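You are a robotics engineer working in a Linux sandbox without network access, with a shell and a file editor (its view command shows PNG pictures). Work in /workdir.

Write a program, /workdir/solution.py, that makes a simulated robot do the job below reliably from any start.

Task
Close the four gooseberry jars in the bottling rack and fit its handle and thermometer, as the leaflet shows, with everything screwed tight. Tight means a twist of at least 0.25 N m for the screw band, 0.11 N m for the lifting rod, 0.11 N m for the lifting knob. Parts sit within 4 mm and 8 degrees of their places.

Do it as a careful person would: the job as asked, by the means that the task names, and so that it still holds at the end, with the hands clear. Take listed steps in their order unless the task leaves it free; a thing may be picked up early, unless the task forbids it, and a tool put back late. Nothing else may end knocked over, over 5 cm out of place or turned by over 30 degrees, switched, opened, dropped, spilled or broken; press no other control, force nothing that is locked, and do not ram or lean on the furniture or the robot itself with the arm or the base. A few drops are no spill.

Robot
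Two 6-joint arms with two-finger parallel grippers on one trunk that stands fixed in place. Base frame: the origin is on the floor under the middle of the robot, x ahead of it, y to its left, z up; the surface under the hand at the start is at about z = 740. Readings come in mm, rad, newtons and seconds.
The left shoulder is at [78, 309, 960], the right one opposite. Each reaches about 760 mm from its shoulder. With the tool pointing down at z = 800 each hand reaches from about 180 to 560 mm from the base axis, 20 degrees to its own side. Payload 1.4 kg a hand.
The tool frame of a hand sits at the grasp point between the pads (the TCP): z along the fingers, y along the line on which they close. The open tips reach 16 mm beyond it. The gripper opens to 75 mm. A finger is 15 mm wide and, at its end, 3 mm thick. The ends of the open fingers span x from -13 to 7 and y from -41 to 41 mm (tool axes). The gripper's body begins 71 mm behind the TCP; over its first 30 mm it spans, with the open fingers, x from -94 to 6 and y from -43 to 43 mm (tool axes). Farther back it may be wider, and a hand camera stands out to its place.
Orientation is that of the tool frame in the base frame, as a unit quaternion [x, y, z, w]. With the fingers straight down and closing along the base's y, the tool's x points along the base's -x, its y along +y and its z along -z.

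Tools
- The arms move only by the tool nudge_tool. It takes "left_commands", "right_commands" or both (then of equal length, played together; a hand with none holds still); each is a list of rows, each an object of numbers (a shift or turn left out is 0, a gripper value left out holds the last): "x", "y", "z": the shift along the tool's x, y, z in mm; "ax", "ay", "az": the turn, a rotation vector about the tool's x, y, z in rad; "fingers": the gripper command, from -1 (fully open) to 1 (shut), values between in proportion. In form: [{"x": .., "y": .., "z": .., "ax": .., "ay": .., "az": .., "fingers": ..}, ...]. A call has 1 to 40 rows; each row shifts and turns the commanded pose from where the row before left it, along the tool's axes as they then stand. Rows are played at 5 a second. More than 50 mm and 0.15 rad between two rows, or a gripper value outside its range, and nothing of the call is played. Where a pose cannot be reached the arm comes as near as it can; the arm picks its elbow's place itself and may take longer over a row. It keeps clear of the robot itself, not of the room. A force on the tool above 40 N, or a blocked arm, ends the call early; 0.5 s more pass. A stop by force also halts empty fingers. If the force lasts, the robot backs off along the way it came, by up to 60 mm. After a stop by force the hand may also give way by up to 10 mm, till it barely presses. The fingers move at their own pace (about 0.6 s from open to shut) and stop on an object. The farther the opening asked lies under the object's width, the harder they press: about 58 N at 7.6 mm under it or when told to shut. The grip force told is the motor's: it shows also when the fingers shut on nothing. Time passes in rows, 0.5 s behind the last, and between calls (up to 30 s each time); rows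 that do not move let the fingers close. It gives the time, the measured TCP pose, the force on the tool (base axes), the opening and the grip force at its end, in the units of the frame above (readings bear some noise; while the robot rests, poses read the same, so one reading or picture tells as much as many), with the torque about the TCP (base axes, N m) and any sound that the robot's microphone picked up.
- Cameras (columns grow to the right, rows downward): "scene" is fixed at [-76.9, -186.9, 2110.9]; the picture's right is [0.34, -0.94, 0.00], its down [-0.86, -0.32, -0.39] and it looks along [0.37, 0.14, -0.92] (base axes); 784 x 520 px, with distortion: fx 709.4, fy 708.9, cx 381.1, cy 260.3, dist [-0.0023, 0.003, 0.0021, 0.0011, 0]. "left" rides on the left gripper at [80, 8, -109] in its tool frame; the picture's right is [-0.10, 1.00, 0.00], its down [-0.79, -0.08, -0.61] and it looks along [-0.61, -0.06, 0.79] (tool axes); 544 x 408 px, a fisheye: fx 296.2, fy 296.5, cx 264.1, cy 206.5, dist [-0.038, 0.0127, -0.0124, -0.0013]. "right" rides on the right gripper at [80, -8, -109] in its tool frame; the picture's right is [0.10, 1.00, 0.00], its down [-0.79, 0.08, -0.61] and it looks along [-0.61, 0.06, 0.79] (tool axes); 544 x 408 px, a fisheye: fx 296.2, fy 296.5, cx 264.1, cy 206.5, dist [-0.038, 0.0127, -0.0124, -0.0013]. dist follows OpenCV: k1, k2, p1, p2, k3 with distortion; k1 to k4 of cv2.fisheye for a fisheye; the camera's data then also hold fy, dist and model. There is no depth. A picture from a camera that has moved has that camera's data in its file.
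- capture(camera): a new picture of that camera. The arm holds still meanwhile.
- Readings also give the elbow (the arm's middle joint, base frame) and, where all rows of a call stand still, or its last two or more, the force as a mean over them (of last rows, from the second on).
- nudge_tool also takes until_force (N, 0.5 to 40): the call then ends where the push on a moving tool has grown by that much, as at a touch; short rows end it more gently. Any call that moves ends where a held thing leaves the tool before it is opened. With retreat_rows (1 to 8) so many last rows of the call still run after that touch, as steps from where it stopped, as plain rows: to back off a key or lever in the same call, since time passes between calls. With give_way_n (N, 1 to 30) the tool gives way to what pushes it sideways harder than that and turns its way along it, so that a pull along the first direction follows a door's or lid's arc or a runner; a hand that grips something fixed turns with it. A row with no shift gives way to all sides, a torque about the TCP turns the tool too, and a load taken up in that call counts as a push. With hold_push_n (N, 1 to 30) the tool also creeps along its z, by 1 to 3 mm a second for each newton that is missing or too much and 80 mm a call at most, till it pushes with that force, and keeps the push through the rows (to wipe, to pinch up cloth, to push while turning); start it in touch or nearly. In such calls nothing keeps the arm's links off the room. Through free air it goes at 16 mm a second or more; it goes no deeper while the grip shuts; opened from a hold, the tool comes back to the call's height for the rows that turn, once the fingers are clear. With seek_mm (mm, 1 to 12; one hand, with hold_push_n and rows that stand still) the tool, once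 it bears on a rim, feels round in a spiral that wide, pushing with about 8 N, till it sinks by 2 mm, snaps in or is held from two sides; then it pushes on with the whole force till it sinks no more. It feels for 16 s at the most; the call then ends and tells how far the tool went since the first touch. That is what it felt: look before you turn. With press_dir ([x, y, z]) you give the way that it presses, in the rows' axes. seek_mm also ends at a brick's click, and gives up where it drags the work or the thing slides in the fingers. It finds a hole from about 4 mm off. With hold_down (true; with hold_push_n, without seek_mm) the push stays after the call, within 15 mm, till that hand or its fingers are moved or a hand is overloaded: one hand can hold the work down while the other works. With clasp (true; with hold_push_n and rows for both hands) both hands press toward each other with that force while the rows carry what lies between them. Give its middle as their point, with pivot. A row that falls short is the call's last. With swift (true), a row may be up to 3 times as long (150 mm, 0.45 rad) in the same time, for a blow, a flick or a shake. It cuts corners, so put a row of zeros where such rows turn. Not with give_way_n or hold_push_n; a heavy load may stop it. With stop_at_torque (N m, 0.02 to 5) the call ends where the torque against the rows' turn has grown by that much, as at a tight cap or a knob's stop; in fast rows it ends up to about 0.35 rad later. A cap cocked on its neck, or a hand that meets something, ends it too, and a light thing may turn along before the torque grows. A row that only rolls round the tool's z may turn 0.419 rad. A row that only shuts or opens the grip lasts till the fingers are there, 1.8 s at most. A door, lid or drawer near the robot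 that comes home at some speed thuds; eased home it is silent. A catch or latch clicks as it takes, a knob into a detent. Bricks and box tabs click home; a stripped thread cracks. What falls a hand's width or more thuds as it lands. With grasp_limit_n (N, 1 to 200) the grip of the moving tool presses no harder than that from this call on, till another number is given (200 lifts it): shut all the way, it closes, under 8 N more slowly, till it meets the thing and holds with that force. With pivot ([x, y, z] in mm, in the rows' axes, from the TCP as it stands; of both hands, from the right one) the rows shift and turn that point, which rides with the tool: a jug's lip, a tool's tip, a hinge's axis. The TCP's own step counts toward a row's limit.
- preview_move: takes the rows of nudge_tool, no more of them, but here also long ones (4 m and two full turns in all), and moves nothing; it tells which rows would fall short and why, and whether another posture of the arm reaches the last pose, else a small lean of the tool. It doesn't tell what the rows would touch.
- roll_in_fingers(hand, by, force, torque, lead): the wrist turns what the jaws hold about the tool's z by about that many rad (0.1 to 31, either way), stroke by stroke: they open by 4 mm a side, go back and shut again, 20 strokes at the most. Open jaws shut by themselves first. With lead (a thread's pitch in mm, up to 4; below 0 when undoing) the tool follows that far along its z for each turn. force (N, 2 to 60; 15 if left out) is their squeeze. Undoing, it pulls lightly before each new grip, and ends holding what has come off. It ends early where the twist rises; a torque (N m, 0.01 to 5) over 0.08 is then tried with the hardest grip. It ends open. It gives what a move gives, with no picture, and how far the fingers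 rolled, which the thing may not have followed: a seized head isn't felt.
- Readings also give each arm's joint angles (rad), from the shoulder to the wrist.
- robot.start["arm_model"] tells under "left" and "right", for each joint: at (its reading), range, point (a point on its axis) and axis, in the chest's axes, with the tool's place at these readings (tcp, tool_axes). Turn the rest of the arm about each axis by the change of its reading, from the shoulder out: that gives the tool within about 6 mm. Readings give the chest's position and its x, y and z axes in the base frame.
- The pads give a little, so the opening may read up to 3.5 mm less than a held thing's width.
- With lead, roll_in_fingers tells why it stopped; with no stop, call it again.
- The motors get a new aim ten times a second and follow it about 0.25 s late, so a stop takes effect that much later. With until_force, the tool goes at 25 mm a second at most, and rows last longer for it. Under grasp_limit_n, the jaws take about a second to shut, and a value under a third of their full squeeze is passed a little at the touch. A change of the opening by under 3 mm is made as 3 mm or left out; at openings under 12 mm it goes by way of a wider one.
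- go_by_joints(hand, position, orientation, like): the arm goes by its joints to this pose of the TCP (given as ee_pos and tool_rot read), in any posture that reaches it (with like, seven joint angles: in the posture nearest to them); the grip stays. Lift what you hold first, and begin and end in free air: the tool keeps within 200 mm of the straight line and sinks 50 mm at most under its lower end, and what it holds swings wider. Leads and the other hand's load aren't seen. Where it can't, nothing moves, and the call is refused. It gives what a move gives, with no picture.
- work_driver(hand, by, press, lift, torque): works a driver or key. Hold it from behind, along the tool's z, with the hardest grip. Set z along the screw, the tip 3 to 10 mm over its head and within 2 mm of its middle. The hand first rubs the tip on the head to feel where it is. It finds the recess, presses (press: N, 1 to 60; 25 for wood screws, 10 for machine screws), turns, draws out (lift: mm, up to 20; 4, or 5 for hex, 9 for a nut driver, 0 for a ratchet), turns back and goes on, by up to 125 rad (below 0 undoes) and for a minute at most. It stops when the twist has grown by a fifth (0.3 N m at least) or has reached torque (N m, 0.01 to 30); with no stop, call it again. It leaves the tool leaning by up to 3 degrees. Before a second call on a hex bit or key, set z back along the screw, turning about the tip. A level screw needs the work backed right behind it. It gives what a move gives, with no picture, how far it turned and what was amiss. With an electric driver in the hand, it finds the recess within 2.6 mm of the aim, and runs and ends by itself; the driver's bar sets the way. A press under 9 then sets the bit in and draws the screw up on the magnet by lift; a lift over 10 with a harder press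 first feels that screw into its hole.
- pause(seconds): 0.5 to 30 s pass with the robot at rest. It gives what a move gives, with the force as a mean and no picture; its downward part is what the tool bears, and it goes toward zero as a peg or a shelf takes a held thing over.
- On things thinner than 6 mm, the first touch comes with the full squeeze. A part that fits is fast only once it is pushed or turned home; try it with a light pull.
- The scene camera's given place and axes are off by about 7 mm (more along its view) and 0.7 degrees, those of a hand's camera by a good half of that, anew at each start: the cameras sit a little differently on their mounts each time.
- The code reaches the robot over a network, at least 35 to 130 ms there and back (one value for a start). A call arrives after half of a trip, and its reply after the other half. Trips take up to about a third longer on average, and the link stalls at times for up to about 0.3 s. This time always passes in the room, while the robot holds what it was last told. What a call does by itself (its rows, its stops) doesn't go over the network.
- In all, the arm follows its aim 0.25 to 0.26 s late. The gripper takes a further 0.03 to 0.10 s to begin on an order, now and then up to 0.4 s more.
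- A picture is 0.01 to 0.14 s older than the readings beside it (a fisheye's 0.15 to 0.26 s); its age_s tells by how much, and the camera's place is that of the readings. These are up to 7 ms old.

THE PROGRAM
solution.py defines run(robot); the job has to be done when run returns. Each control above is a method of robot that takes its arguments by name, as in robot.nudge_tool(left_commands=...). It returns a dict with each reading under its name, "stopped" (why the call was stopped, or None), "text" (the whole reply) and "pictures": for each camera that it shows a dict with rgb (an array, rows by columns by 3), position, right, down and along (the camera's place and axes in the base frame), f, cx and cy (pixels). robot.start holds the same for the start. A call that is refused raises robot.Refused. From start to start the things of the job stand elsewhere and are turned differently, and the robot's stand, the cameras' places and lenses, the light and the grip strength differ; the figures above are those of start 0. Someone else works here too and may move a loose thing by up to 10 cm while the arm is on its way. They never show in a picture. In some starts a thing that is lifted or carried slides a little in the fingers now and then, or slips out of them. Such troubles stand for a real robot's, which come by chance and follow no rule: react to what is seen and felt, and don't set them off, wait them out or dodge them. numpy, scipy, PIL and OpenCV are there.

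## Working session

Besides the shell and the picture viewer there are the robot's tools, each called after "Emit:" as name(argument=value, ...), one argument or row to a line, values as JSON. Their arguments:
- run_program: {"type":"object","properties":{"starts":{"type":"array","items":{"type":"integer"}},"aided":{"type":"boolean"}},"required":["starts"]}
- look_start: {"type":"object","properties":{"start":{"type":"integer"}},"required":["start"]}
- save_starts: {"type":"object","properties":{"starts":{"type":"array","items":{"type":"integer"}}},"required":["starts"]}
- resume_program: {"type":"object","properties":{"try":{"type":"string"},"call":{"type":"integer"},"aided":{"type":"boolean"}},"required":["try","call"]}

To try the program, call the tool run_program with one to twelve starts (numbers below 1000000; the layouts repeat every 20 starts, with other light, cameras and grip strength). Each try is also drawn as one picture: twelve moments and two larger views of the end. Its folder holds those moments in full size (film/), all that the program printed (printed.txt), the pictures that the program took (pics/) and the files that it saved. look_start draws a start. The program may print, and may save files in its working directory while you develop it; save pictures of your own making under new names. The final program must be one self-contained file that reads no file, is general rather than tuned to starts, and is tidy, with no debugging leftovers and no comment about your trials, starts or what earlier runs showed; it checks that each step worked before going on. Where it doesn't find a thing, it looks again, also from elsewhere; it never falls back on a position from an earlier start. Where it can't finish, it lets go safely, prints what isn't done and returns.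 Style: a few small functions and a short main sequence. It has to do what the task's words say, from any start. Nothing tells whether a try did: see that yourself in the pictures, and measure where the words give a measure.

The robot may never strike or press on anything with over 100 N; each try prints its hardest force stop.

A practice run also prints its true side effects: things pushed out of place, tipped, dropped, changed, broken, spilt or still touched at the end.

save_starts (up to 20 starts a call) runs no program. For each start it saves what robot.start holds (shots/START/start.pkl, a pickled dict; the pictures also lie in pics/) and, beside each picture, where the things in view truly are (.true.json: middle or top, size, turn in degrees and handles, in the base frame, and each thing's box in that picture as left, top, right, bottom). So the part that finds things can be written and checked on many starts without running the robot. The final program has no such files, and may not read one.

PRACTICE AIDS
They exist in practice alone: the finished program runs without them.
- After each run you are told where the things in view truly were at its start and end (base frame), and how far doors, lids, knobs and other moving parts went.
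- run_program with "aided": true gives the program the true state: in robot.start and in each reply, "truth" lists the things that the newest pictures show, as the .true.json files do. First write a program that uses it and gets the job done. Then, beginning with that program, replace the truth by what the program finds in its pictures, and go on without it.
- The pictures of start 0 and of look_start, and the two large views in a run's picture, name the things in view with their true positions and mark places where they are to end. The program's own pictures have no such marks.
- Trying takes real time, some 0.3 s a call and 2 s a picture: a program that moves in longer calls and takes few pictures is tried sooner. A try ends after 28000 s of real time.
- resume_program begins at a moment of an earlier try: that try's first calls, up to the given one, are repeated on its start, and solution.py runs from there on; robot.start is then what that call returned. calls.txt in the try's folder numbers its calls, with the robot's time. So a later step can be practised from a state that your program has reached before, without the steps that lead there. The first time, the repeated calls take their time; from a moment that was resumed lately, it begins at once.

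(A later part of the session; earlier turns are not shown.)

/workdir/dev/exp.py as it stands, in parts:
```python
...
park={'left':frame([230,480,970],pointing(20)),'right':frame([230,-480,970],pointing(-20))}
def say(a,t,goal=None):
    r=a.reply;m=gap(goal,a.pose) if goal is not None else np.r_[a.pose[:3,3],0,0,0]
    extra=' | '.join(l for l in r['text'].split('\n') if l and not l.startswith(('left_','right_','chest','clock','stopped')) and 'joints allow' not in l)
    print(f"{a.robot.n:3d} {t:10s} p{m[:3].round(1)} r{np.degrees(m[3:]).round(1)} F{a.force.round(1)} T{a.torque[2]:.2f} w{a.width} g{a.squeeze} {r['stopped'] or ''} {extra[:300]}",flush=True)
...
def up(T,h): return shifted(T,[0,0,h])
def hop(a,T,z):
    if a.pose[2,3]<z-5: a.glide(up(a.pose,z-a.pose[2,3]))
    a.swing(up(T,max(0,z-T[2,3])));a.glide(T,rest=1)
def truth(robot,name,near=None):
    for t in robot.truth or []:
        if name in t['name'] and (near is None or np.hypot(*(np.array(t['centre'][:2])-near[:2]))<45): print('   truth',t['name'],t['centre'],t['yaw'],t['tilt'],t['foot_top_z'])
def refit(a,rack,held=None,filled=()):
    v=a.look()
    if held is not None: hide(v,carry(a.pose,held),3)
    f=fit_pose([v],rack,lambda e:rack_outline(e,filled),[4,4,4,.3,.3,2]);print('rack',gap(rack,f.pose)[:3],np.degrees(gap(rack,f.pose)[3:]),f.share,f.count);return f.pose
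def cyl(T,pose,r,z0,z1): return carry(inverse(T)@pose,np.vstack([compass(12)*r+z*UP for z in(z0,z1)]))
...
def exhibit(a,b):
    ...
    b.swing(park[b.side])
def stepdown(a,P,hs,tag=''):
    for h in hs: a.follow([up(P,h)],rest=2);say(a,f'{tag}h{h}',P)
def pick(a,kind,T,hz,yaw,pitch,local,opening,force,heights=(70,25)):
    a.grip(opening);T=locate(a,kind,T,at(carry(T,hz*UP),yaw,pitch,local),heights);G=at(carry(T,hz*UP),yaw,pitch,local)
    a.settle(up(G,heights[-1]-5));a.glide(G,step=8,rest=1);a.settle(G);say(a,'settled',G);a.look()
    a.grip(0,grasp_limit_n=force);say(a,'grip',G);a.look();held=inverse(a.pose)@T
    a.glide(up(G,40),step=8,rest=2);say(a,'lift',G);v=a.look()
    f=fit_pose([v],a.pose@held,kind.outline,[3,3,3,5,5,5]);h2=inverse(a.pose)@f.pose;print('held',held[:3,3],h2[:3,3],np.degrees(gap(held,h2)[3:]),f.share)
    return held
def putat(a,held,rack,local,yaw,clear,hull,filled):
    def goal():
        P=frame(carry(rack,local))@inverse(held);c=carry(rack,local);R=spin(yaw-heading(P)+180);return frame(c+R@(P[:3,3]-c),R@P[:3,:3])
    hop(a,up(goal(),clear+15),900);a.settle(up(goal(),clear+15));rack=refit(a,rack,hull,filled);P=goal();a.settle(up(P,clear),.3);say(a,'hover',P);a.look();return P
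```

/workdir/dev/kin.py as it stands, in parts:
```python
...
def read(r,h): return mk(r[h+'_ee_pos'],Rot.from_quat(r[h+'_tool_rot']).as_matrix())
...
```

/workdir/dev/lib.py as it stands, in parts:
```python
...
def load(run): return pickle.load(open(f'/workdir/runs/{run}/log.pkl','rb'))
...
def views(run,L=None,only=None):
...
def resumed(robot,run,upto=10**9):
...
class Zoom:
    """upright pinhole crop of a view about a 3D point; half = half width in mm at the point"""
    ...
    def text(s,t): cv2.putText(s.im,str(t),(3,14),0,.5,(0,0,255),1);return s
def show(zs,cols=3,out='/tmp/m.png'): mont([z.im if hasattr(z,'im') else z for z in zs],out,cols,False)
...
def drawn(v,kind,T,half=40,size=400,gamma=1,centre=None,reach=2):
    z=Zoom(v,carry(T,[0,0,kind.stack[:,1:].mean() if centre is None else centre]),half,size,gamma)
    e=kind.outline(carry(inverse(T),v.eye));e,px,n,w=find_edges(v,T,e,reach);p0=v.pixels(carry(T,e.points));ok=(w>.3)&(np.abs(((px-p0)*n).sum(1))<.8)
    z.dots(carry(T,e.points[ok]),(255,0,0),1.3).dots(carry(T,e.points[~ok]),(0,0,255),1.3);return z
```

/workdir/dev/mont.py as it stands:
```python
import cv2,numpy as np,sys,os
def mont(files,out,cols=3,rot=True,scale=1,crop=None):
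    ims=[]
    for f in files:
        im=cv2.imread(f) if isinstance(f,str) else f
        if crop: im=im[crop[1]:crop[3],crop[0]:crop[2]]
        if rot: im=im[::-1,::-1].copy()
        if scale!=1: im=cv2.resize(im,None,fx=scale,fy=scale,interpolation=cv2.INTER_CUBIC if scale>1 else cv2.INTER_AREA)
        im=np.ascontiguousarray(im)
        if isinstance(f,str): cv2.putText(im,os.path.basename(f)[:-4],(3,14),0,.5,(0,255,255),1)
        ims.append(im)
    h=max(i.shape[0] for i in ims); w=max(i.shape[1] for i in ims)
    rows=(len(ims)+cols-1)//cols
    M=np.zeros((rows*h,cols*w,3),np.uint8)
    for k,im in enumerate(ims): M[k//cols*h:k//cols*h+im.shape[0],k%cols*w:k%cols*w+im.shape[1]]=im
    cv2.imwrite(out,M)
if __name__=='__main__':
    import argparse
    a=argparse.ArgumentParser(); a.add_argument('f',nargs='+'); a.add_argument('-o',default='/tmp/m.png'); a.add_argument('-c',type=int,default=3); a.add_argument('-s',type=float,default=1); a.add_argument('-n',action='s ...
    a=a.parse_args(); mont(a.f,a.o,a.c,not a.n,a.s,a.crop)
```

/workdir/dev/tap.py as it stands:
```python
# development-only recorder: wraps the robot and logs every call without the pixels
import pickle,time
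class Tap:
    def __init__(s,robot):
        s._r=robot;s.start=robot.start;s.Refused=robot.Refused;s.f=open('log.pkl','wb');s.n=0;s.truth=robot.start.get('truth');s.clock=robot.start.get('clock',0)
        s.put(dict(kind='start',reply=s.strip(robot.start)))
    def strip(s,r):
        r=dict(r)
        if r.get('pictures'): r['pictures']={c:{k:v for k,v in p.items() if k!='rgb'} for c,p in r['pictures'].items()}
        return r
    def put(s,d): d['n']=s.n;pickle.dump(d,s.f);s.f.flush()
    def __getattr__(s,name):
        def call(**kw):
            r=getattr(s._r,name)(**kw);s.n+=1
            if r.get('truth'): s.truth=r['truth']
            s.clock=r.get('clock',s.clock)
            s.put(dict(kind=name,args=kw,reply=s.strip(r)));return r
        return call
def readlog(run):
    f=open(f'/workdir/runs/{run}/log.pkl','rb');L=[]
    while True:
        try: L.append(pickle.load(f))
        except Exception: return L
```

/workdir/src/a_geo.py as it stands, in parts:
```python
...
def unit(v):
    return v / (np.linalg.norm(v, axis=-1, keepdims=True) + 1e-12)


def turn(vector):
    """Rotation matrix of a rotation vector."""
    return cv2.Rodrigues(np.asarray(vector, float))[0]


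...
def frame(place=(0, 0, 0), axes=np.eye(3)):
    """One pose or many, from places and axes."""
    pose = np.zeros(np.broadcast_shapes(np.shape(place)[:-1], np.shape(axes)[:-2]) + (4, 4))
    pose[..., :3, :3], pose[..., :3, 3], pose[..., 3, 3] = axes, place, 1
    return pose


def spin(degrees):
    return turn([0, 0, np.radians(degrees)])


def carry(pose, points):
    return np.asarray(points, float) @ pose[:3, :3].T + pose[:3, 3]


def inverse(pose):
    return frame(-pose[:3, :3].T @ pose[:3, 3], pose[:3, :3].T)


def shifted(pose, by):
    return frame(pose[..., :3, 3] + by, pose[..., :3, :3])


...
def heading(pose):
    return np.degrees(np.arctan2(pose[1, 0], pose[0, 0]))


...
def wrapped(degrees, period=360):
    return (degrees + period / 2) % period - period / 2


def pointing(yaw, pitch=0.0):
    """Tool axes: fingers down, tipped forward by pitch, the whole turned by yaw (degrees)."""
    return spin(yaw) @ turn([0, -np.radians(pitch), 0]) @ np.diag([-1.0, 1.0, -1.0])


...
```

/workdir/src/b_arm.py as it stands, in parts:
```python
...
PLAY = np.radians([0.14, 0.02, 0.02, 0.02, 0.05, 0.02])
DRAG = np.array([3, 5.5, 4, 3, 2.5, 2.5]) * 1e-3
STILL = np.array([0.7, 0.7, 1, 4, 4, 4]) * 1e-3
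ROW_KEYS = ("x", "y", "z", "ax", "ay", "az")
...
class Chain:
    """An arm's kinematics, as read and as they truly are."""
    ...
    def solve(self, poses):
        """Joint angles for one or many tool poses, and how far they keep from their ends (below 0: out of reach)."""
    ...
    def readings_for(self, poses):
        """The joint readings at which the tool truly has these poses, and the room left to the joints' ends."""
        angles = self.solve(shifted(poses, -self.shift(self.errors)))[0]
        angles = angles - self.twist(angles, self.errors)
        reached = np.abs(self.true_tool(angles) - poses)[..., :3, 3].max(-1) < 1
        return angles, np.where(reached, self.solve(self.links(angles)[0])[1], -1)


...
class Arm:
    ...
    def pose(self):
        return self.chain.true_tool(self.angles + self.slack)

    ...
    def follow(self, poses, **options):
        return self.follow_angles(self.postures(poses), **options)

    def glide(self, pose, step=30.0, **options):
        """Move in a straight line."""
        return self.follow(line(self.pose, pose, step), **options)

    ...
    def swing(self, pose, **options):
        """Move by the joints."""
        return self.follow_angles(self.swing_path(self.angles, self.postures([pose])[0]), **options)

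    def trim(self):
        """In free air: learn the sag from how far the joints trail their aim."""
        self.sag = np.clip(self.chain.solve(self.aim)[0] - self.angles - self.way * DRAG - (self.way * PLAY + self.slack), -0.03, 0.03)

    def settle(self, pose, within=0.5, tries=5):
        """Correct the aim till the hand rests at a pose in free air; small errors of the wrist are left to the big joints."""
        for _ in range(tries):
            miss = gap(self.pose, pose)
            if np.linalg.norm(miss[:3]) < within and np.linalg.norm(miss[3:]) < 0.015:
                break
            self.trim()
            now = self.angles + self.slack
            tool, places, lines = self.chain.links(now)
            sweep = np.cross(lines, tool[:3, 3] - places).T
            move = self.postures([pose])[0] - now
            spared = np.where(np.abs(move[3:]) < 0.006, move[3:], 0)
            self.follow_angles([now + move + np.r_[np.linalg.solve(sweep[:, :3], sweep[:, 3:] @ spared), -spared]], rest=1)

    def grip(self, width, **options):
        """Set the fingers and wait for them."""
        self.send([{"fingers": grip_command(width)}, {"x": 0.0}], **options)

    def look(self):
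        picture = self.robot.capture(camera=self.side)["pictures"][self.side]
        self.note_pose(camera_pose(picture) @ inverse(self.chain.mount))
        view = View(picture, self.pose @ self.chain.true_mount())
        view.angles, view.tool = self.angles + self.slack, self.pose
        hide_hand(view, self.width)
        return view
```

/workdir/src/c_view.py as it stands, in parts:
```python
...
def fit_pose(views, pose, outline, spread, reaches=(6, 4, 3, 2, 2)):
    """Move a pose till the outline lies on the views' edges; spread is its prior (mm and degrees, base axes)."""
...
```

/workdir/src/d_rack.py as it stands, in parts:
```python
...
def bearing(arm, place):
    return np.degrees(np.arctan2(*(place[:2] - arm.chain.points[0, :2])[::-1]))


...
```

```bash
cd /workdir; python - <<'E'
s=open('src/b_arm.py').read()
s=s.replace('DRAG = np.array([3, 5.5, 4, 3, 2.5, 2.5]) * 1e-3\nSTILL = np.array([0.7, 0.7, 1, 4, 4, 4]) * 1e-3','DRAG = np.array([1.5, 4, 2, 1.5, 1.5, 1.5]) * 1e-3\nSTILL = np.array([1.2, 1.5, 2.5, 4, 4, 4]) * 1e-3')
s=s.replace('''        self.sag = np.clip(self.chain.solve(self.aim)[0] - self.angles - self.way * DRAG - (self.way * PLAY + self.slack), -0.03, 0.03)''','''        trail = self.chain.solve(self.aim)[0] - self.angles - self.slack - self.way * (DRAG + PLAY)
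        self.sag = np.clip(0.25 * self.sag + 0.75 * trail, -0.03, 0.03)''')
s=s.replace('within=0.5, tries=5','within=0.7, tries=5')
open('src/b_arm.py','w').write(s)
E
cat > /tmp/t.py <<'E'
import sys;sys.path.insert(0,"/workdir/dev")
from lib import *
V=views('016_start18');v=V[-1]
held=frame([5.6,-19.8,15.6],pointing(0,10).T)
best=[]
for dz in(-6,0,6):
  for rx in(-20,0,20):
    for ry in(-20,0,20):
      T=v.tool@held;c=carry(v.tool,[3,0,14]);R=turn(np.radians([rx,ry,0]));R=R@spin(dz*2);T=frame(c+R@(T[:3,3]-c),R@T[:3,:3])
      f=fit_pose([v],T,RING.outline,[3,3,3,10,10,10],(10,6,4,3,2,2));best.append(f)
best.sort(key=lambda f:-f.count)
for f in best[:5]: print(f.count,f.share,(inverse(v.tool)@f.pose)[:3,3],f.pose[:3,2])
show([drawn(v,RING,best[0].pose,35,500),Zoom(v,carry(best[0].pose,[0,0,0]),35,500)],2)
E
python /tmp/t.py; grep -n . runs/008_start18/printed.txt | tail -22 | cut -c1-200
```

```text
59.0 0.8309859154929577 [  0.29 -20.03  18.74] [0.01 0.02 1.  ]
58.0 0.8285714285714286 [  0.64 -19.8   18.05] [0.01 0.02 1.  ]
36.35814597776958 0.526929651851733 [  4.47 -17.72  13.7 ] [ 0.13 -0.06  0.99]
36.0 0.5294117647058824 [  5.86 -16.77  11.46] [ 0.09 -0.09  0.99]
30.0 0.4411764705882353 [  3.02 -18.43  15.65] [-0.04  0.03  1.  ]
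12: 31 h10        p[ 0.1  0.2 14. ] r[-0.1 -0.1  0.2] F[-0.3 -0.1 -1.5] T[ 0.02 -0.02 -0.02] w51.7 g29.5  right joints allow a turn about the tool's z of: [1.571, -2.618]
13: 32 h4         p[0.3 0.4 6.8] r[-0.2  0.1  0.2] F[ 0.4  0.2 -2.2] T[-0.01  0.03  0.02] w51.7 g29.4  right joints allow a turn about the tool's z of: [1.571, -2.618]
14: 33 h0         p[0.3 0.3 4.4] r[-0.1  0.   0.2] F[ 0.5  0.6 -1.3] T[ 0.01  0.03 -0.03] w51.7 g29.1  right joints allow a turn about the tool's z of: [1.571, -2.618]
15: 34 h-2        p[0.3 0.3 4.3] r[-0.1  0.   0.2] F[0.3 0.5 0.4] T[0.02 0.02 0.  ] w51.7 g29.4  right joints allow a turn about the tool's z of: [1.571, -2.618]
16: 35 h-4        p[0.3 0.3 4.2] r[-0.1  0.   0.2] F[0.  0.3 1.9] T[ 0.05  0.07 -0.04] w51.7 g30.2  right joints allow a turn about the tool's z of: [1.571, -2.618]
17: 37 open       p[2.8 1.6 2.5] r[ 0.3 -0.8  0.1] F[0.5 0.8 0.6] T[ 0.01  0.02 -0.02] w66.0 g0.0  right joints allow a turn about the tool's z of: [1.571, -2.618]
18:   truth gooseberry jar [308.0, -170.0, 781.0] 126.0 11 [738.0, 824.0]
19:   truth gooseberry jar [423.0, -77.0, 784.0] -27.0 0 [748.0, 821.0]
20:   truth gooseberry jar [621.0, -414.0, 776.0] 101.0 0 [740.0, 813.0]
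21:   truth gooseberry jar [627.0, -257.0, 782.0] 138.0 14 [737.0, 826.0]
22:   truth bottling rack [467.0, -28.0, 765.0] -88.0 0 [740.0, 790.0]
23: 55 settled    p[ 0.6  0.8 -0. ] r[0.1 0.  0.1] F[ 0.2 -0.4  0.2] T[-0.02  0.01  0.  ] w58.1 g0.0  left joints allow a turn about the tool's z of: [2.094, -2.094]
24: 57 grip       p[ 0.7  0.9 -0.1] r[0.1 0.  0.1] F[-0.2  0.3 -0.4] T[-0.02  0.01  0.02] w43.9 g6.2  left joints allow a turn about the tool's z of: [2.094, -2.094]
25: 59 lift       p[-0.9  2.1 26.2] r[0.3 0.4 0.1] F[-0.3  0.  -1.6] T[-0.01 -0.08  0.07] w30.6 g0.0 stopped in row 4 (left hand): the held thing left the tool; the commanded pose is now the measured 
26: 61 grip6      p[-1.5  2.7 26.2] r[0.6 0.7 0.1] F[-0.5  0.6 -0.1] T[ 0.03 -0.01  0.03] w12.6 g0.0  left joints allow a turn about the tool's z of: [2.094, -2.094]
27: 63 grip12     p[-0.9  2.4 25.8] r[0.4 0.5 0.1] F[-1.9  0.5 -0.5] T[-0.03 -0.04  0.04] w0.0 g44.0  left joints allow a turn about the tool's z of: [2.094, -2.094]
28: 65 grip25     p[-0.8  2.5 26. ] r[0.4 0.5 0.3] F[ 0.4 -0.1  0.2] T[ 0.02  0.01 -0.03] w0.0 g43.7  left joints allow a turn about the tool's z of: [2.094, -2.094]
29: 67 grip3      p[-0.8  2.5 26. ] r[0.4 0.5 0.3] F[-0.2 -1.1  0.6] T[ 0.01  0.01 -0.02] w0.0 g43.7  left joints allow a turn about the tool's z of: [2.094, -2.094]
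30:   truth rubber ring [335.0, 135.0, 764.0] -90.0 0 [762.0, 765.0]
31:   truth rubber ring [411.0, 135.0, 764.0] -97.0 0 [762.0, 765.0]
32:   truth rubber ring [485.0, 135.0, 764.0] -90.0 0 [762.0, 765.0]
33:   truth rubber ring [560.0, 135.0, 764.0] -90.0 0 [762.0, 765.0]
```

View /tmp/m.png

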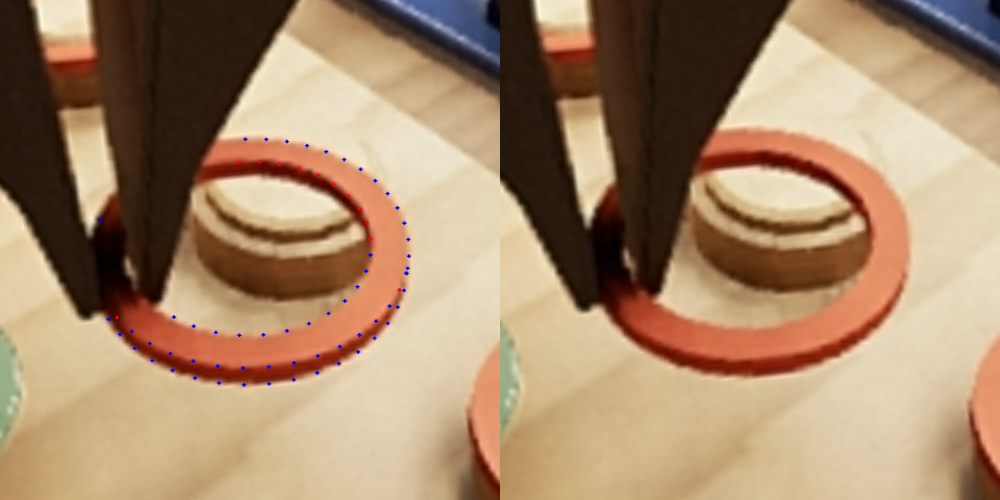

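```bash
cd /workdir; python - <<'E'
s=open('dev/exp.py').read()
s=s.replace("and 'joints allow' not in l)","and 'joints allow' not in l and 'a turn about' not in l)")
s=s.replace("def stepdown(a,P,hs,tag=''):\n    for h in hs: a.follow([up(P,h)],rest=2);","def stepdown(a,P,hs,tag=''):\n    for h in hs: a.follow([up(P,h)],rest=1);")
open('dev/exp.py','w').write(s)
E
cat > solution.py <<'E'
import sys;sys.path.insert(0,'/workdir/dev')
from exp import *
def run(robot):
    robot,A,log=resumed(robot,'006_start18');L=A['left'];robot.tag='ring'
    rack=[d for d in log if d['kind']=='rack'][0]['pose']
    held=frame([2.3,-19.5,16.3],pointing(-25,10).T)
    hull=cyl(np.eye(4),held,23,-1,4)
    L.glide(up(L.pose,90))
    P=putat(L,held,rack,POCKETS[2]+81*UP,-45,8,hull,(2,))
    for h in(4,1,-1,-3,-5): stepdown(L,P,[h]);L.look()
    L.grip(10,grasp_limit_n=200);say(L,'open',P);L.look();truth(robot,'ring',P[:3,3])
    L.glide(up(P,25),step=8,rest=1);L.look();truth(robot,'ring',P[:3,3]);truth(robot,'jar',P[:3,3])
    L.grip(75);L.look()
E
```

```text
(no output)
```

Emit:
resume_program(
  try="016_start18",
  call=148,
  aided=true,
)

```text
start 18: the program crashed; ended at 267 s after 2 calls; force stops 0; side effects: br ring1 is still touched; picture: runs/019_start18/film.png
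truly, at the start (base frame, mm): bottling rack middle [467.0, -28.0, 765.0], turned -88.0 degrees; gooseberry jar middle [308.0, -170.0, 781.0], turned 126.0 degrees; rubber ring middle [335.0, 135.0, 764.0], turned -90.0 degrees; glass lid middle [329.0, 376.0, 751.0], turned 54.0 degrees; gooseberry jar middle [449.0, -213.0, 786.0], turned 1.0 degrees; rubber ring middle [410.0, 135.0, 764.0], turned -90.0 degrees; glass lid middle [410.0, 210.0, 761.0], turned -90.0 degrees; gooseberry jar middle [621.0, -414.0, 776.0], turned 101.0 degrees; rubber ring middle [485.0, 135.0, 764.0], turned -90.0 degrees; glass lid middle [485.0, 210.0, 761.0], turned -90.0 degrees; gooseberry jar middle [627.0, -257.0, 782.0], turned 138.0 degrees; rubber ring middle [560.0, 135.0, 764.0], turned -90.0 degrees; glass lid middle [604.0, 34.0, 751.0], turned -110.0 degrees; bottling thermometer middle [560.0, 285.0, 821.0], turned -90.0 degrees; screw band middle [299.0, -315.0, 760.0], turned -4.0 degrees; screw band middle [410.0, -342.0, 760.0], turned -89.0 degrees
truly, at the end (base frame, mm): bottling rack middle [467.0, -28.0, 765.0], turned -88.0 degrees; gooseberry jar middle [308.0, -170.0, 781.0], turned 126.0 degrees; rubber ring middle [334.0, 135.0, 764.0], turned -90.0 degrees; glass lid middle [329.0, 376.0, 751.0], turned 54.0 degrees; gooseberry jar middle [423.0, -77.0, 784.0], turned -27.0 degrees; rubber ring middle [377.0, 172.0, 884.0], turned -81.0 degrees; glass lid middle [414.0, 217.0, 761.0], turned -90.0 degrees; gooseberry jar middle [621.0, -414.0, 776.0], turned 101.0 degrees; rubber ring middle [485.0, 135.0, 764.0], turned -90.0 degrees; glass lid middle [485.0, 210.0, 761.0], turned -90.0 degrees; gooseberry jar middle [627.0, -257.0, 782.0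], turned 138.0 degrees; rubber ring middle [560.0, 135.0, 764.0], turned -90.0 degrees; glass lid middle [604.0, 34.0, 751.0], turned -110.0 degrees; bottling thermometer middle [560.0, 285.0, 821.0], turned -90.0 degrees; screw band middle [299.0, -315.0, 760.0], turned -4.0 degrees; screw band middle [410.0, -342.0, 760.0], turned -89.0 degrees
resume keys ['stopped', 'text', 'clock', 'chest position', 'chest axes', 'taken', 'truth', 'pictures', 'arm_model']
Traceback (most recent call last):
  File "solution.py", line 9, in run
    P=putat(L,held,rack,POCKETS[2]+81*UP,-45,8,hull,(2,))
  File "/workdir/dev/exp.py", line 50, in putat
    hop(a,up(goal(),clear+15),900);a.settle(up(goal(),clear+15));rack=refit(a,rack,hull,filled);P=goal();a.settle(up(P,clear),.3);say(a,'hover',P);a.look();return P
    ~~~^^^^^^^^^^^^^^^^^^^^^^^^^^^
  File "/workdir/dev/exp.py", line 12, in hop
    a.swing(up(T,max(0,z-T[2,3])));a.glide(T,rest=1)
    ~~~~~~~^^^^^^^^^^^^^^^^^^^^^^^
  File "/workdir/src/b_arm.py", line 205, in swing
    return self.follow_angles(self.swing_path(self.angles, self.postures([pose])[0]), **options)
                                                           ~~~~~~~~~~~~~^^^^^^^^
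  File "/workdir/src/b_arm.py", line 185, in postures
    raise Trouble(f"the {self.side} hand cannot reach {np.round(poses[-1][:3, 3])}")
lib.Trouble: the left hand cannot reach [438. -62. 900.]
```

```bash
cd /workdir; cat >> dev/exp.py <<'E'
def turned(P,c,deg):
    R=spin(deg);return frame(c+R@(P[:3,3]-c),R@P[:3,:3])
def putat(a,held,rack,local,yaw,clear,hull,filled,z=880):
    def goal(yaw):
        P=frame(carry(rack,local))@inverse(held);return turned(P,carry(rack,local),yaw-heading(P)+180)
    if yaw is None:
        yaw=max(range(-180,180,10),key=lambda y:min(.3,a.chain.readings_for(np.array([goal(y),up(goal(y),max(clear+15,z-goal(y)[2,3]))]))[1].min())-abs(wrapped(y-bearing(a,goal(y)[:3,3])))/1000);print('yaw',yaw)
    hop(a,up(goal(yaw),clear+15),z);a.settle(up(goal(yaw),clear+15),1.5);rack=refit(a,rack,hull,filled);P=goal(yaw);a.settle(up(P,clear),.5);say(a,'hover',P);a.look();return P
E
sed -i 's/,-45,8,hull/,None,8,hull/; s/L.glide(up(L.pose,90))/L.glide(up(L.pose,85))/' solution.py
```

```text
(no output)
```

Emit:
resume_program(
  try="016_start18",
  call=148,
  aided=true,
)

```text
start 18: the program ran to its end; ended at 293 s after 32 calls; force stops 0; side effects: none; picture: runs/020_start18/film.png
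truly, at the start (base frame, mm): bottling rack middle [467.0, -28.0, 765.0], turned -88.0 degrees; gooseberry jar middle [308.0, -170.0, 781.0], turned 126.0 degrees; rubber ring middle [335.0, 135.0, 764.0], turned -90.0 degrees; glass lid middle [329.0, 376.0, 751.0], turned 54.0 degrees; gooseberry jar middle [449.0, -213.0, 786.0], turned 1.0 degrees; rubber ring middle [410.0, 135.0, 764.0], turned -90.0 degrees; glass lid middle [410.0, 210.0, 761.0], turned -90.0 degrees; gooseberry jar middle [621.0, -414.0, 776.0], turned 101.0 degrees; rubber ring middle [485.0, 135.0, 764.0], turned -90.0 degrees; glass lid middle [485.0, 210.0, 761.0], turned -90.0 degrees; gooseberry jar middle [627.0, -257.0, 782.0], turned 138.0 degrees; rubber ring middle [560.0, 135.0, 764.0], turned -90.0 degrees; glass lid middle [604.0, 34.0, 751.0], turned -110.0 degrees; bottling thermometer middle [560.0, 285.0, 821.0], turned -90.0 degrees; screw band middle [299.0, -315.0, 760.0], turned -4.0 degrees; screw band middle [410.0, -342.0, 760.0], turned -89.0 degrees
truly, at the end (base frame, mm): bottling rack middle [467.0, -28.0, 765.0], turned -88.0 degrees; gooseberry jar middle [308.0, -170.0, 781.0], turned 126.0 degrees; rubber ring middle [334.0, 135.0, 764.0], turned -90.0 degrees; glass lid middle [329.0, 376.0, 751.0], turned 54.0 degrees; gooseberry jar middle [423.0, -77.0, 784.0], turned -27.0 degrees; rubber ring middle [423.0, -76.0, 820.0], turned -36.0 degrees; glass lid middle [414.0, 217.0, 761.0], turned -90.0 degrees; gooseberry jar middle [621.0, -414.0, 776.0], turned 101.0 degrees; rubber ring middle [485.0, 135.0, 764.0], turned -90.0 degrees; glass lid middle [485.0, 210.0, 761.0], turned -90.0 degrees; gooseberry jar middle [627.0, -257.0, 782.0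], turned 138.0 degrees; rubber ring middle [560.0, 135.0, 764.0], turned -90.0 degrees; glass lid middle [604.0, 34.0, 751.0], turned -110.0 degrees; bottling thermometer middle [560.0, 285.0, 821.0], turned -90.0 degrees; screw band middle [299.0, -315.0, 760.0], turned -4.0 degrees; screw band middle [410.0, -342.0, 760.0], turned -89.0 degrees
resume keys ['stopped', 'text', 'clock', 'chest position', 'chest axes', 'taken', 'truth', 'pictures', 'arm_model']
yaw 20
rack [ 1.33 -0.09  0.02] [-0.18  0.21 -0.25] 0.9655172413793104 84.0
 15 hover      p[ 0.1 -0.8  7.3] r[-0.3  0.1  0.2] F[ 0.6 -1.2 -0.5] T-0.01 w5.4 g12.8  
 17 h4         p[-0.3 -0.1  3.4] r[-0.1  0.2  0.2] F[ 0.8 -1.  -0.5] T-0.01 w5.4 g12.9  
 19 h1         p[-0.2  0.6 -1.1] r[-0.1  0.3  0.3] F[ 1.8 -0.2  0.2] T0.00 w5.4 g13.4  
 21 h-1        p[-0.2  0.6 -2.1] r[-0.1  0.2  0.3] F[ 1.8 -0.9  1.2] T-0.01 w5.4 g12.5  
 23 h-3        p[-0.1  0.5 -1.9] r[-0.2  0.2  0.3] F[ 2.5 -2.6  2.3] T0.04 w5.4 g12.9  
 25 h-5        p[-0.1  0.5 -2.2] r[-0.2  0.2  0.3] F[ 2.8 -4.   3.9] T0.04 w5.4 g12.4  
 27 open       p[-1.6  2.6 -1.7] r[0.3 0.4 0.2] F[ 0.5 -0.9  0.9] T0.00 w10.5 g0.1  
   truth rubber ring [423.0, -76.0, 820.0] -36.0 0 [818.0, 821.0]
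   truth rubber ring [423.0, -76.0, 820.0] -36.0 0 [818.0, 821.0]
   truth gooseberry jar [423.0, -77.0, 784.0] -27.0 0 [748.0, 821.0]
```

```bash
cd /workdir/dev; cat > /tmp/t.py <<'E'
import sys;sys.path.insert(0,"/workdir/dev")
from lib import *
V=views('020_start18')
show([Zoom(v,[423,-77,818],40,380).text(v.n) for v in V[1:2]+V[3:]],4)
E
python /tmp/t.py
```

```text
(no output)
```

View /tmp/m.png

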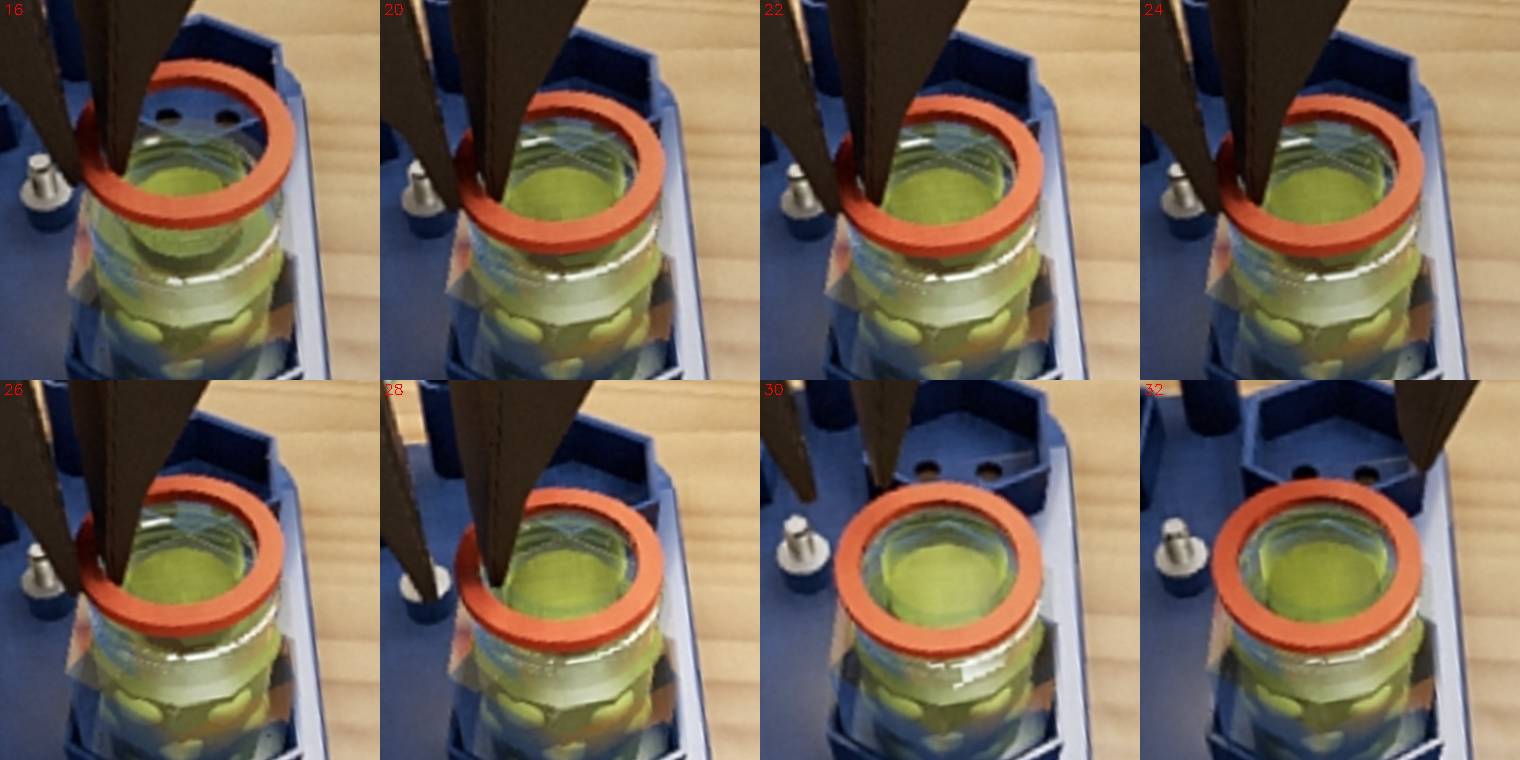

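```bash
cd /workdir/dev; cat > /tmp/t.py <<'E'
import sys;sys.path.insert(0,"/workdir/dev")
from lib import *
for s in range(20):
    st=pickle.load(open(f'/workdir/shots/{s}/start.pkl','rb'));th=json.load(open(f'/workdir/shots/{s}/pics/000_scene.true.json'))['things']
    r=[t for t in th if 'rack' in t['name']][0];rack=frame([*r['centre'][:2],740],spin(r['yaw']+90));C={h:Chain(st,h) for h in('left','right')}
    out=[]
    for p,z in [(p,78) for p in POCKETS]+[(np.zeros(3),115),(np.zeros(3),150)]:
        c=carry(rack,p+z*UP);res=None
        for pitch in range(0,61,5):
            for h,ch in C.items():
                yaws=np.arange(-180,180,5.);R=np.array([pointing(y,pitch) for y in yaws]);P=frame(c-R@np.array([0,0,8.]),R)
                ok=(ch.solve(P)[1]>.03)&(ch.solve(shifted(P,[0,0,25]))[1]>.0)
                o=np.r_[ok,ok];best=max((len(list(g)) for k,g in itertools.groupby(o) if k),default=0)
                if best*5>=60 and (res is None or (pitch==res[1] and best*5>res[2])): res=(h[0],pitch,best*5)
            if res: break
        out.append('%s%2d/%3d'%res if res else '   --  ')
    print(s,r['centre'][:2],' '.join(out))
E
python /tmp/t.py
```

```text
0 [437.0, -76.0] r 0/240 r 5/ 65 r 0/245 l 0/245 r 0/245 r 0/245
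1 [434.0, -58.0] r 0/245 r10/235 r 0/245 l 0/240 r 0/240 r 0/ 85
2 [492.0, -180.0] r 0/100 r10/235 r 0/245 r 0/245 r 0/245 r 0/ 85
3 [470.0, -125.0] r 0/245 r10/235 r 0/245 r 0/245 r 0/240 r 0/ 85
4 [410.0, 50.0] l 0/ 60 l 0/240 l 0/245 l 0/245 l 0/245 l 0/245
5 [461.0, -135.0] r 0/245 r 0/ 60 r 0/245 r 0/245 r 0/240 r 0/240
6 [476.0, 139.0] l 5/ 60 l 0/ 80 l 0/245 l 0/245 l 0/245 l 0/ 90
7 [509.0, 61.0] l25/ 65 l15/115 l 5/ 85 l 0/245 l15/155 l15/ 70
8 [432.0, -98.0] r 0/245 r 0/ 75 r 0/245 r 0/240 r 0/245 r 0/245
9 [440.0, 59.0] l10/235 l 0/ 85 l 0/245 l 0/245 l 0/240 l 0/ 75
10 [448.0, -35.0] r 0/ 80 l15/130 r 0/240 l 0/245 r 0/ 80 r 5/ 90
11 [516.0, -75.0] r20/115 r25/ 75 r 0/240 r 0/ 75 r15/155 r15/ 70
12 [424.0, -96.0] r 0/245 r 0/ 85 r 0/245 r 0/245 r 0/245 r 0/245
13 [458.0, -62.0] r 0/ 80 r15/110 r 0/245 r 0/245 r 0/100 r 5/240
14 [536.0, -171.0] r15/ 85 r20/ 80 r 0/245 r 0/240 r 5/ 60 r15/145
15 [519.0, 62.0] l30/ 95 l20/ 75 l 0/ 70 l 0/240 l15/110 l20/110
16 [511.0, -197.0] r 5/ 65 r15/160 r 0/240 r 0/245 r 0/100 r 5/240
17 [394.0, 22.0] r 0/245 l 0/245 l 0/245 l 0/245 l 0/245 l 0/245
18 [467.0, -28.0] r10/235 l15/ 90 r 0/240 l 0/240 r 5/ 75 r10/110
19 [469.0, 61.0] l20/120 l 5/ 85 l 0/240 l 0/240 l 0/ 75 l 5/ 60
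```

```bash
cd /workdir; cat > solution.py <<'E'
import sys;sys.path.insert(0,'/workdir/dev')
from exp import *
def run(robot):
    robot,A,log=resumed(robot,'006_start18');L=A['left'];R=A['right'];robot.tag='lid'
    rack=[d for d in log if d['kind']=='rack'][0]['pose']
    L.glide(up(L.pose,40))
    held=pick(L,LID,frame([414,217,750]),17,-10,15,(0,0,10),45,20)
    exhibit(L,R)
    P=putat(L,held,rack,POCKETS[2]+76*UP,None,14,cyl(np.eye(4),held,23,0,22),(2,))
    for h in(8,4,1,-1,-3,-5): stepdown(L,P,[h])
    L.look();L.grip(36,grasp_limit_n=200);say(L,'open',P)
    L.glide(up(P,25),step=8,rest=1);L.look();truth(robot,'lid',P[:3,3]);truth(robot,'ring',P[:3,3])
    L.glide(up(P,50));L.swing(park['left']);robot.tag='band'
    held=pick(R,BAND,frame([410,-342,750]),12,0,15,(0,0,8),72,30)
    exhibit(R,L)
    P=putat(R,held,rack,POCKETS[2]+70*UP,None,35,cyl(np.eye(4),held,27,0,22),(2,),900)
    print('P',P.tolist(),'held',held.tolist())
    for h in(25,20,15,10,6,3,0,-3): stepdown(R,P,[h])
    R.look();truth(robot,'band',P[:3,3])
E
```

```text
(no output)
```

Emit:
resume_program(
  try="020_start18",
  call=180,
  aided=true,
)

```text
start 18: the program crashed; ended at 294 s after 1 calls; force stops 0; side effects: none; picture: runs/021_start18/film.png
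truly, at the start (base frame, mm): bottling rack middle [467.0, -28.0, 765.0], turned -88.0 degrees; gooseberry jar middle [308.0, -170.0, 781.0], turned 126.0 degrees; rubber ring middle [335.0, 135.0, 764.0], turned -90.0 degrees; glass lid middle [329.0, 376.0, 751.0], turned 54.0 degrees; gooseberry jar middle [449.0, -213.0, 786.0], turned 1.0 degrees; rubber ring middle [410.0, 135.0, 764.0], turned -90.0 degrees; glass lid middle [410.0, 210.0, 761.0], turned -90.0 degrees; gooseberry jar middle [621.0, -414.0, 776.0], turned 101.0 degrees; rubber ring middle [485.0, 135.0, 764.0], turned -90.0 degrees; glass lid middle [485.0, 210.0, 761.0], turned -90.0 degrees; gooseberry jar middle [627.0, -257.0, 782.0], turned 138.0 degrees; rubber ring middle [560.0, 135.0, 764.0], turned -90.0 degrees; glass lid middle [604.0, 34.0, 751.0], turned -110.0 degrees; bottling thermometer middle [560.0, 285.0, 821.0], turned -90.0 degrees; screw band middle [299.0, -315.0, 760.0], turned -4.0 degrees; screw band middle [410.0, -342.0, 760.0], turned -89.0 degrees
truly, at the end (base frame, mm): bottling rack middle [467.0, -28.0, 765.0], turned -88.0 degrees; gooseberry jar middle [308.0, -170.0, 781.0], turned 126.0 degrees; rubber ring middle [334.0, 135.0, 764.0], turned -90.0 degrees; glass lid middle [329.0, 376.0, 751.0], turned 54.0 degrees; gooseberry jar middle [423.0, -77.0, 784.0], turned -27.0 degrees; rubber ring middle [423.0, -76.0, 820.0], turned -36.0 degrees; glass lid middle [414.0, 217.0, 761.0], turned -90.0 degrees; gooseberry jar middle [621.0, -414.0, 776.0], turned 101.0 degrees; rubber ring middle [485.0, 135.0, 764.0], turned -90.0 degrees; glass lid middle [485.0, 210.0, 761.0], turned -90.0 degrees; gooseberry jar middle [627.0, -257.0, 782.0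], turned 138.0 degrees; rubber ring middle [560.0, 135.0, 764.0], turned -90.0 degrees; glass lid middle [604.0, 34.0, 751.0], turned -110.0 degrees; bottling thermometer middle [560.0, 285.0, 821.0], turned -90.0 degrees; screw band middle [299.0, -315.0, 760.0], turned -4.0 degrees; screw band middle [410.0, -342.0, 760.0], turned -89.0 degrees
resume keys ['stopped', 'text', 'clock', 'chest position', 'chest axes', 'taken', 'truth', 'pictures', 'arm_model']
Traceback (most recent call last):
  File "solution.py", line 6, in run
    L.glide(up(L.pose,40))
    ~~~~~~~^^^^^^^^^^^^^^^
  File "/workdir/src/b_arm.py", line 193, in glide
    return self.follow(line(self.pose, pose, step), **options)
           ~~~~~~~~~~~^^^^^^^^^^^^^^^^^^^^^^^^^^^^^^^^^^^^^^^^
  File "/workdir/src/b_arm.py", line 189, in follow
    return self.follow_angles(self.postures(poses), **options)
                              ~~~~~~~~~~~~~^^^^^^^
  File "/workdir/src/b_arm.py", line 185, in postures
    raise Trouble(f"the {self.side} hand cannot reach {np.round(poses[-1][:3, 3])}")
lib.Trouble: the left hand cannot reach [419. -56. 899.]
```

```bash
cd /workdir; cat >> dev/exp.py <<'E'
def reachable(a,T):
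    d=unit((a.chain.points[0]-T[:3,3])*[1,1,0])
    for k in range(60):
        if a.chain.readings_for(shifted(T,d*k*4))[1]>.03: break
    return shifted(T,d*k*4)
def hop(a,T,z):
    if a.pose[2,3]<z-5: a.glide(reachable(a,up(a.pose,z-a.pose[2,3])))
    a.swing(reachable(a,up(T,max(0,z-T[2,3]))));a.glide(T,rest=1)
E
sed -i "s/L.glide(up(L.pose,40))/L.glide(reachable(L,up(L.pose,60)))/; s/L.glide(up(P,50));/L.glide(reachable(L,up(P,70)));/" solution.py
```

```text
(no output)
```

Emit:
resume_program(
  try="020_start18",
  call=180,
  aided=true,
)

```text
start 18: the program ran to its end; ended at 412 s after 103 calls; force stops 0; side effects: br lid1 is still touched; br band1 is still touched; picture: runs/022_start18/film.png
truly, at the start (base frame, mm): bottling rack middle [467.0, -28.0, 765.0], turned -88.0 degrees; gooseberry jar middle [308.0, -170.0, 781.0], turned 126.0 degrees; rubber ring middle [335.0, 135.0, 764.0], turned -90.0 degrees; glass lid middle [329.0, 376.0, 751.0], turned 54.0 degrees; gooseberry jar middle [449.0, -213.0, 786.0], turned 1.0 degrees; rubber ring middle [410.0, 135.0, 764.0], turned -90.0 degrees; glass lid middle [410.0, 210.0, 761.0], turned -90.0 degrees; gooseberry jar middle [621.0, -414.0, 776.0], turned 101.0 degrees; rubber ring middle [485.0, 135.0, 764.0], turned -90.0 degrees; glass lid middle [485.0, 210.0, 761.0], turned -90.0 degrees; gooseberry jar middle [627.0, -257.0, 782.0], turned 138.0 degrees; rubber ring middle [560.0, 135.0, 764.0], turned -90.0 degrees; glass lid middle [604.0, 34.0, 751.0], turned -110.0 degrees; bottling thermometer middle [560.0, 285.0, 821.0], turned -90.0 degrees; screw band middle [299.0, -315.0, 760.0], turned -4.0 degrees; screw band middle [410.0, -342.0,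 760.0], turned -89.0 degrees
truly, at the end (base frame, mm): bottling rack middle [467.0, -28.0, 765.0], turned -88.0 degrees; gooseberry jar middle [308.0, -170.0, 781.0], turned 126.0 degrees; rubber ring middle [334.0, 135.0, 764.0], turned -90.0 degrees; glass lid middle [329.0, 376.0, 751.0], turned 54.0 degrees; gooseberry jar middle [423.0, -77.0, 784.0], turned -27.0 degrees; rubber ring middle [423.0, -76.0, 820.0], turned -36.0 degrees; glass lid middle [230.0, 476.0, 952.0], turned -59.0 degrees; gooseberry jar middle [621.0, -414.0, 776.0], turned 101.0 degrees; rubber ring middle [485.0, 135.0, 764.0], turned -90.0 degrees; glass lid middle [485.0, 210.0, 761.0], turned -90.0 degrees; gooseberry jar middle [627.0, -257.0, 782.0], turned 138.0 degrees; rubber ring middle [560.0, 135.0, 764.0], turned -90.0 degrees; glass lid middle [604.0, 34.0, 751.0], turned -110.0 degrees; bottling thermometer middle [560.0, 285.0, 821.0], turned -90.0 degrees; screw band middle [299.0, -315.0, 760.0], turned -4.0 degrees; screw band middle [423.0, -78.0, 832.0], turned -59.0 degrees
7 -0.2 -0.5] T-0.02 w41.1 g16.6  
 45 h1         p[ 0.8 -1.1  3.3] r[-0.3 -0.4  0.2] F[ 0.7 -1.   0.4] T-0.02 w41.1 g17.0  
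 46 h-1        p[ 0.3 -0.   0.5] r[-0.1 -0.4  0.2] F[-0.2  0.8 -0.3] T0.02 w41.1 g17.0  
 47 h-3        p[ 0.9 -1.2  1.3] r[-0.4 -0.5  0.2] F[-4.   4.6 -1.9] T0.05 w41.1 g16.3  
 48 h-5        p[ 0.5  0.4 -2.9] r[-0.3 -0.5  0.3] F[ 0.7 -0.7  0.8] T0.01 w41.1 g17.4  
 50 open       p[ 0.6  0.2 -0.7] r[-0.3 -0.5  0.3] F[-0.7  1.4 -1.2] T-0.04 w41.1 g39.1  
   truth glass lid [425.0, -80.0, 861.0] -129.0 3 [849.0, 873.0]
   truth rubber ring [423.0, -76.0, 820.0] -36.0 0 [818.0, 821.0]
located band [ 409.14 -342.78  745.45] 0.82
 68 settled    p[-0.3  0.1 -0.3] r[ 0.   0.1 -0.2] F[ 1.1  0.8 -1.2] T-0.01 w71.7 g0.1  
 70 grip       p[-0.4 -0.3 -0.3] r[-0.1  0.1 -0.2] F[0.9 0.7 0.1] T-0.05 w51.0 g27.7  
 72 lift       p[-1.3 -0.2 39.4] r[-0.1  0.2 -0.3] F[-0.3  0.  -2. ] T-0.02 w51.0 g26.7  
held [ 2.8   0.29 19.4 ] [ 2.47 -0.03 20.76] [ 0.49  2.19 -0.14] 0.6135164308879111
yaw 30
rack [-0.31 -1.46  2.01] [-0.12 -0.05  0.11] 0.8863636363636364 39.0
 93 hover      p[-0.9  0.3 33.9] r[-0.2  0.2  0.3] F[ 0.4 -0.8  0.1] T0.01 w51.0 g26.8  
P [[-0.8357138863844137, -0.5004906713951095, 0.226034041574256, 421.9570064931995], [-0.48249963726954914, 0.865739406865299, 0.13300142644046084, -78.66896688751376], [-0.26225255029955896, 0.00208979591508115, -0.9649970117124891, 831.5385917050381], [0.0, 0.0, 0.0, 1.0]] held [[-0.9649909165163877, 0.004016329400019544, -0.26225255029955896, 2.801352101686234], [0.0035940653139738114, 0.9999913576864183, 0.00208979591508115, 0.2949199886975862], [0.2622586771395597, 0.0010740812809050828, -0.9649970117124891, 19.404388680698958], [0.0, 0.0, 0.0, 1.0]]
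 95 h25        p[ 1.7  1.9 28.3] r[ 0.4 -0.7  0.2] F[-0.1 -0.2  0.9] T0.03 w51.0 g26.5  
 96 h20        p[ 0.9  1.6 23. ] r[ 0.2 -0.4  0.2] F[-0.1 -0.7  0.7] T0.02 w51.0 g27.2  
 97 h15        p[-0.2  1.  17.3] r[ 0.2 -0.4  0.2] F[ 0.6  1.7 -0.1] T0.04 w51.0 g26.9  
 98 h10        p[-0.2  0.4 12.2] r[ 0.2 -0.4  0. ] F[-1.6 -0.8  0.2] T-0.01 w51.0 g26.7  
 99 h6         p[-0.6  0.2  9.1] r[ 0.2 -0.4  0. ] F[0.6 0.5 0.5] T-0.01 w51.0 g25.9  
100 h3         p[0.  0.2 5.9] r[ 0.3 -0.5  0. ] F[0.2 0.3 0.4] T-0.04 w51.0 g26.7  
101 h0         p[0.1 0.3 5. ] r[ 0.3 -0.5  0. ] F[-1.2 -0.4  1.8] T-0.01 w51.0 g27.1  
102 h-3        p[0.1 0.3 4.8] r[ 0.3 -0.4  0. ] F[-1.  -0.5  3.6] T-0.02 w51.0 g26.8  
   truth screw band [423.0, -78.0, 832.0] -59.0 1 [821.0, 843.0]
```

```bash
cd /workdir/dev; head -14 ../runs/022_start18/printed.txt | cut -c1-180; cat > /tmp/t.py <<'E'
import sys;sys.path.insert(0,"/workdir/dev")
from lib import *
V=views('022_start18');Z=[]
for v in V:
    if v.tool[2,3]>985 and v.width<60: tgt=carry(v.tool,[0,0,12]);holder=v.side
    ex=v.width>74
    Z.append(Zoom(v,tgt if ex else carry(v.tool,[0,0,15]),38,300,.8).text(f'{v.n} {v.width}'))
show(Z,5)
E
python /tmp/t.py
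```

```text
resume keys ['stopped', 'text', 'clock', 'chest position', 'chest axes', 'taken', 'truth', 'pictures', 'arm_model']
located lid [416.25 218.71 747.36] 0.44
 14 settled    p[ 0.1  0.3 -0.1] r[-0.  -0.  -0.2] F[-1.6  0.1  0.2] T0.02 w44.9 g0.1  
 16 grip       p[-0.1  0.3 -0.4] r[ 0.   0.2 -0.1] F[ 0.2 -0.9  2.5] T-0.02 w41.1 g17.0  
 18 lift       p[ 0.2  0.1 38. ] r[0.1 0.5 0. ] F[-0.4  0.2 -0.1] T-0.02 w41.1 g16.7  
held [ 4.22 -0.31 26.49] [ 2.8  -0.8  28.17] [-1.01 -0.76  0.26] 0.5018308321028996
yaw -50
rack [ 2.07 -1.03  0.43] [-0.09  0.16 -0.13] 0.9887640449438202 88.0
 41 hover      p[ 1.9 -2.5 18.7] r[-0.7 -0.8  0.3] F[ 1.6 -1.4 -0.8] T-0.02 w41.1 g16.9  
 43 h8         p[ 1.  -2.4 12.3] r[-0.5 -0.7  0.1] F[0.8 0.  0.4] T0.03 w41.1 g16.4  
 44 h4         p[-0.1 -1.1  5.8] r[-0.2 -0.3  0.2] F[ 0.7 -0.2 -0.5] T-0.02 w41.1 g16.6  
 45 h1         p[ 0.8 -1.1  3.3] r[-0.3 -0.4  0.2] F[ 0.7 -1.   0.4] T-0.02 w41.1 g17.0  
 46 h-1        p[ 0.3 -0.   0.5] r[-0.1 -0.4  0.2] F[-0.2  0.8 -0.3] T0.02 w41.1 g17.0  
 47 h-3        p[ 0.9 -1.2  1.3] r[-0.4 -0.5  0.2] F[-4.   4.6 -1.9] T0.05 w41.1 g16.3  
```

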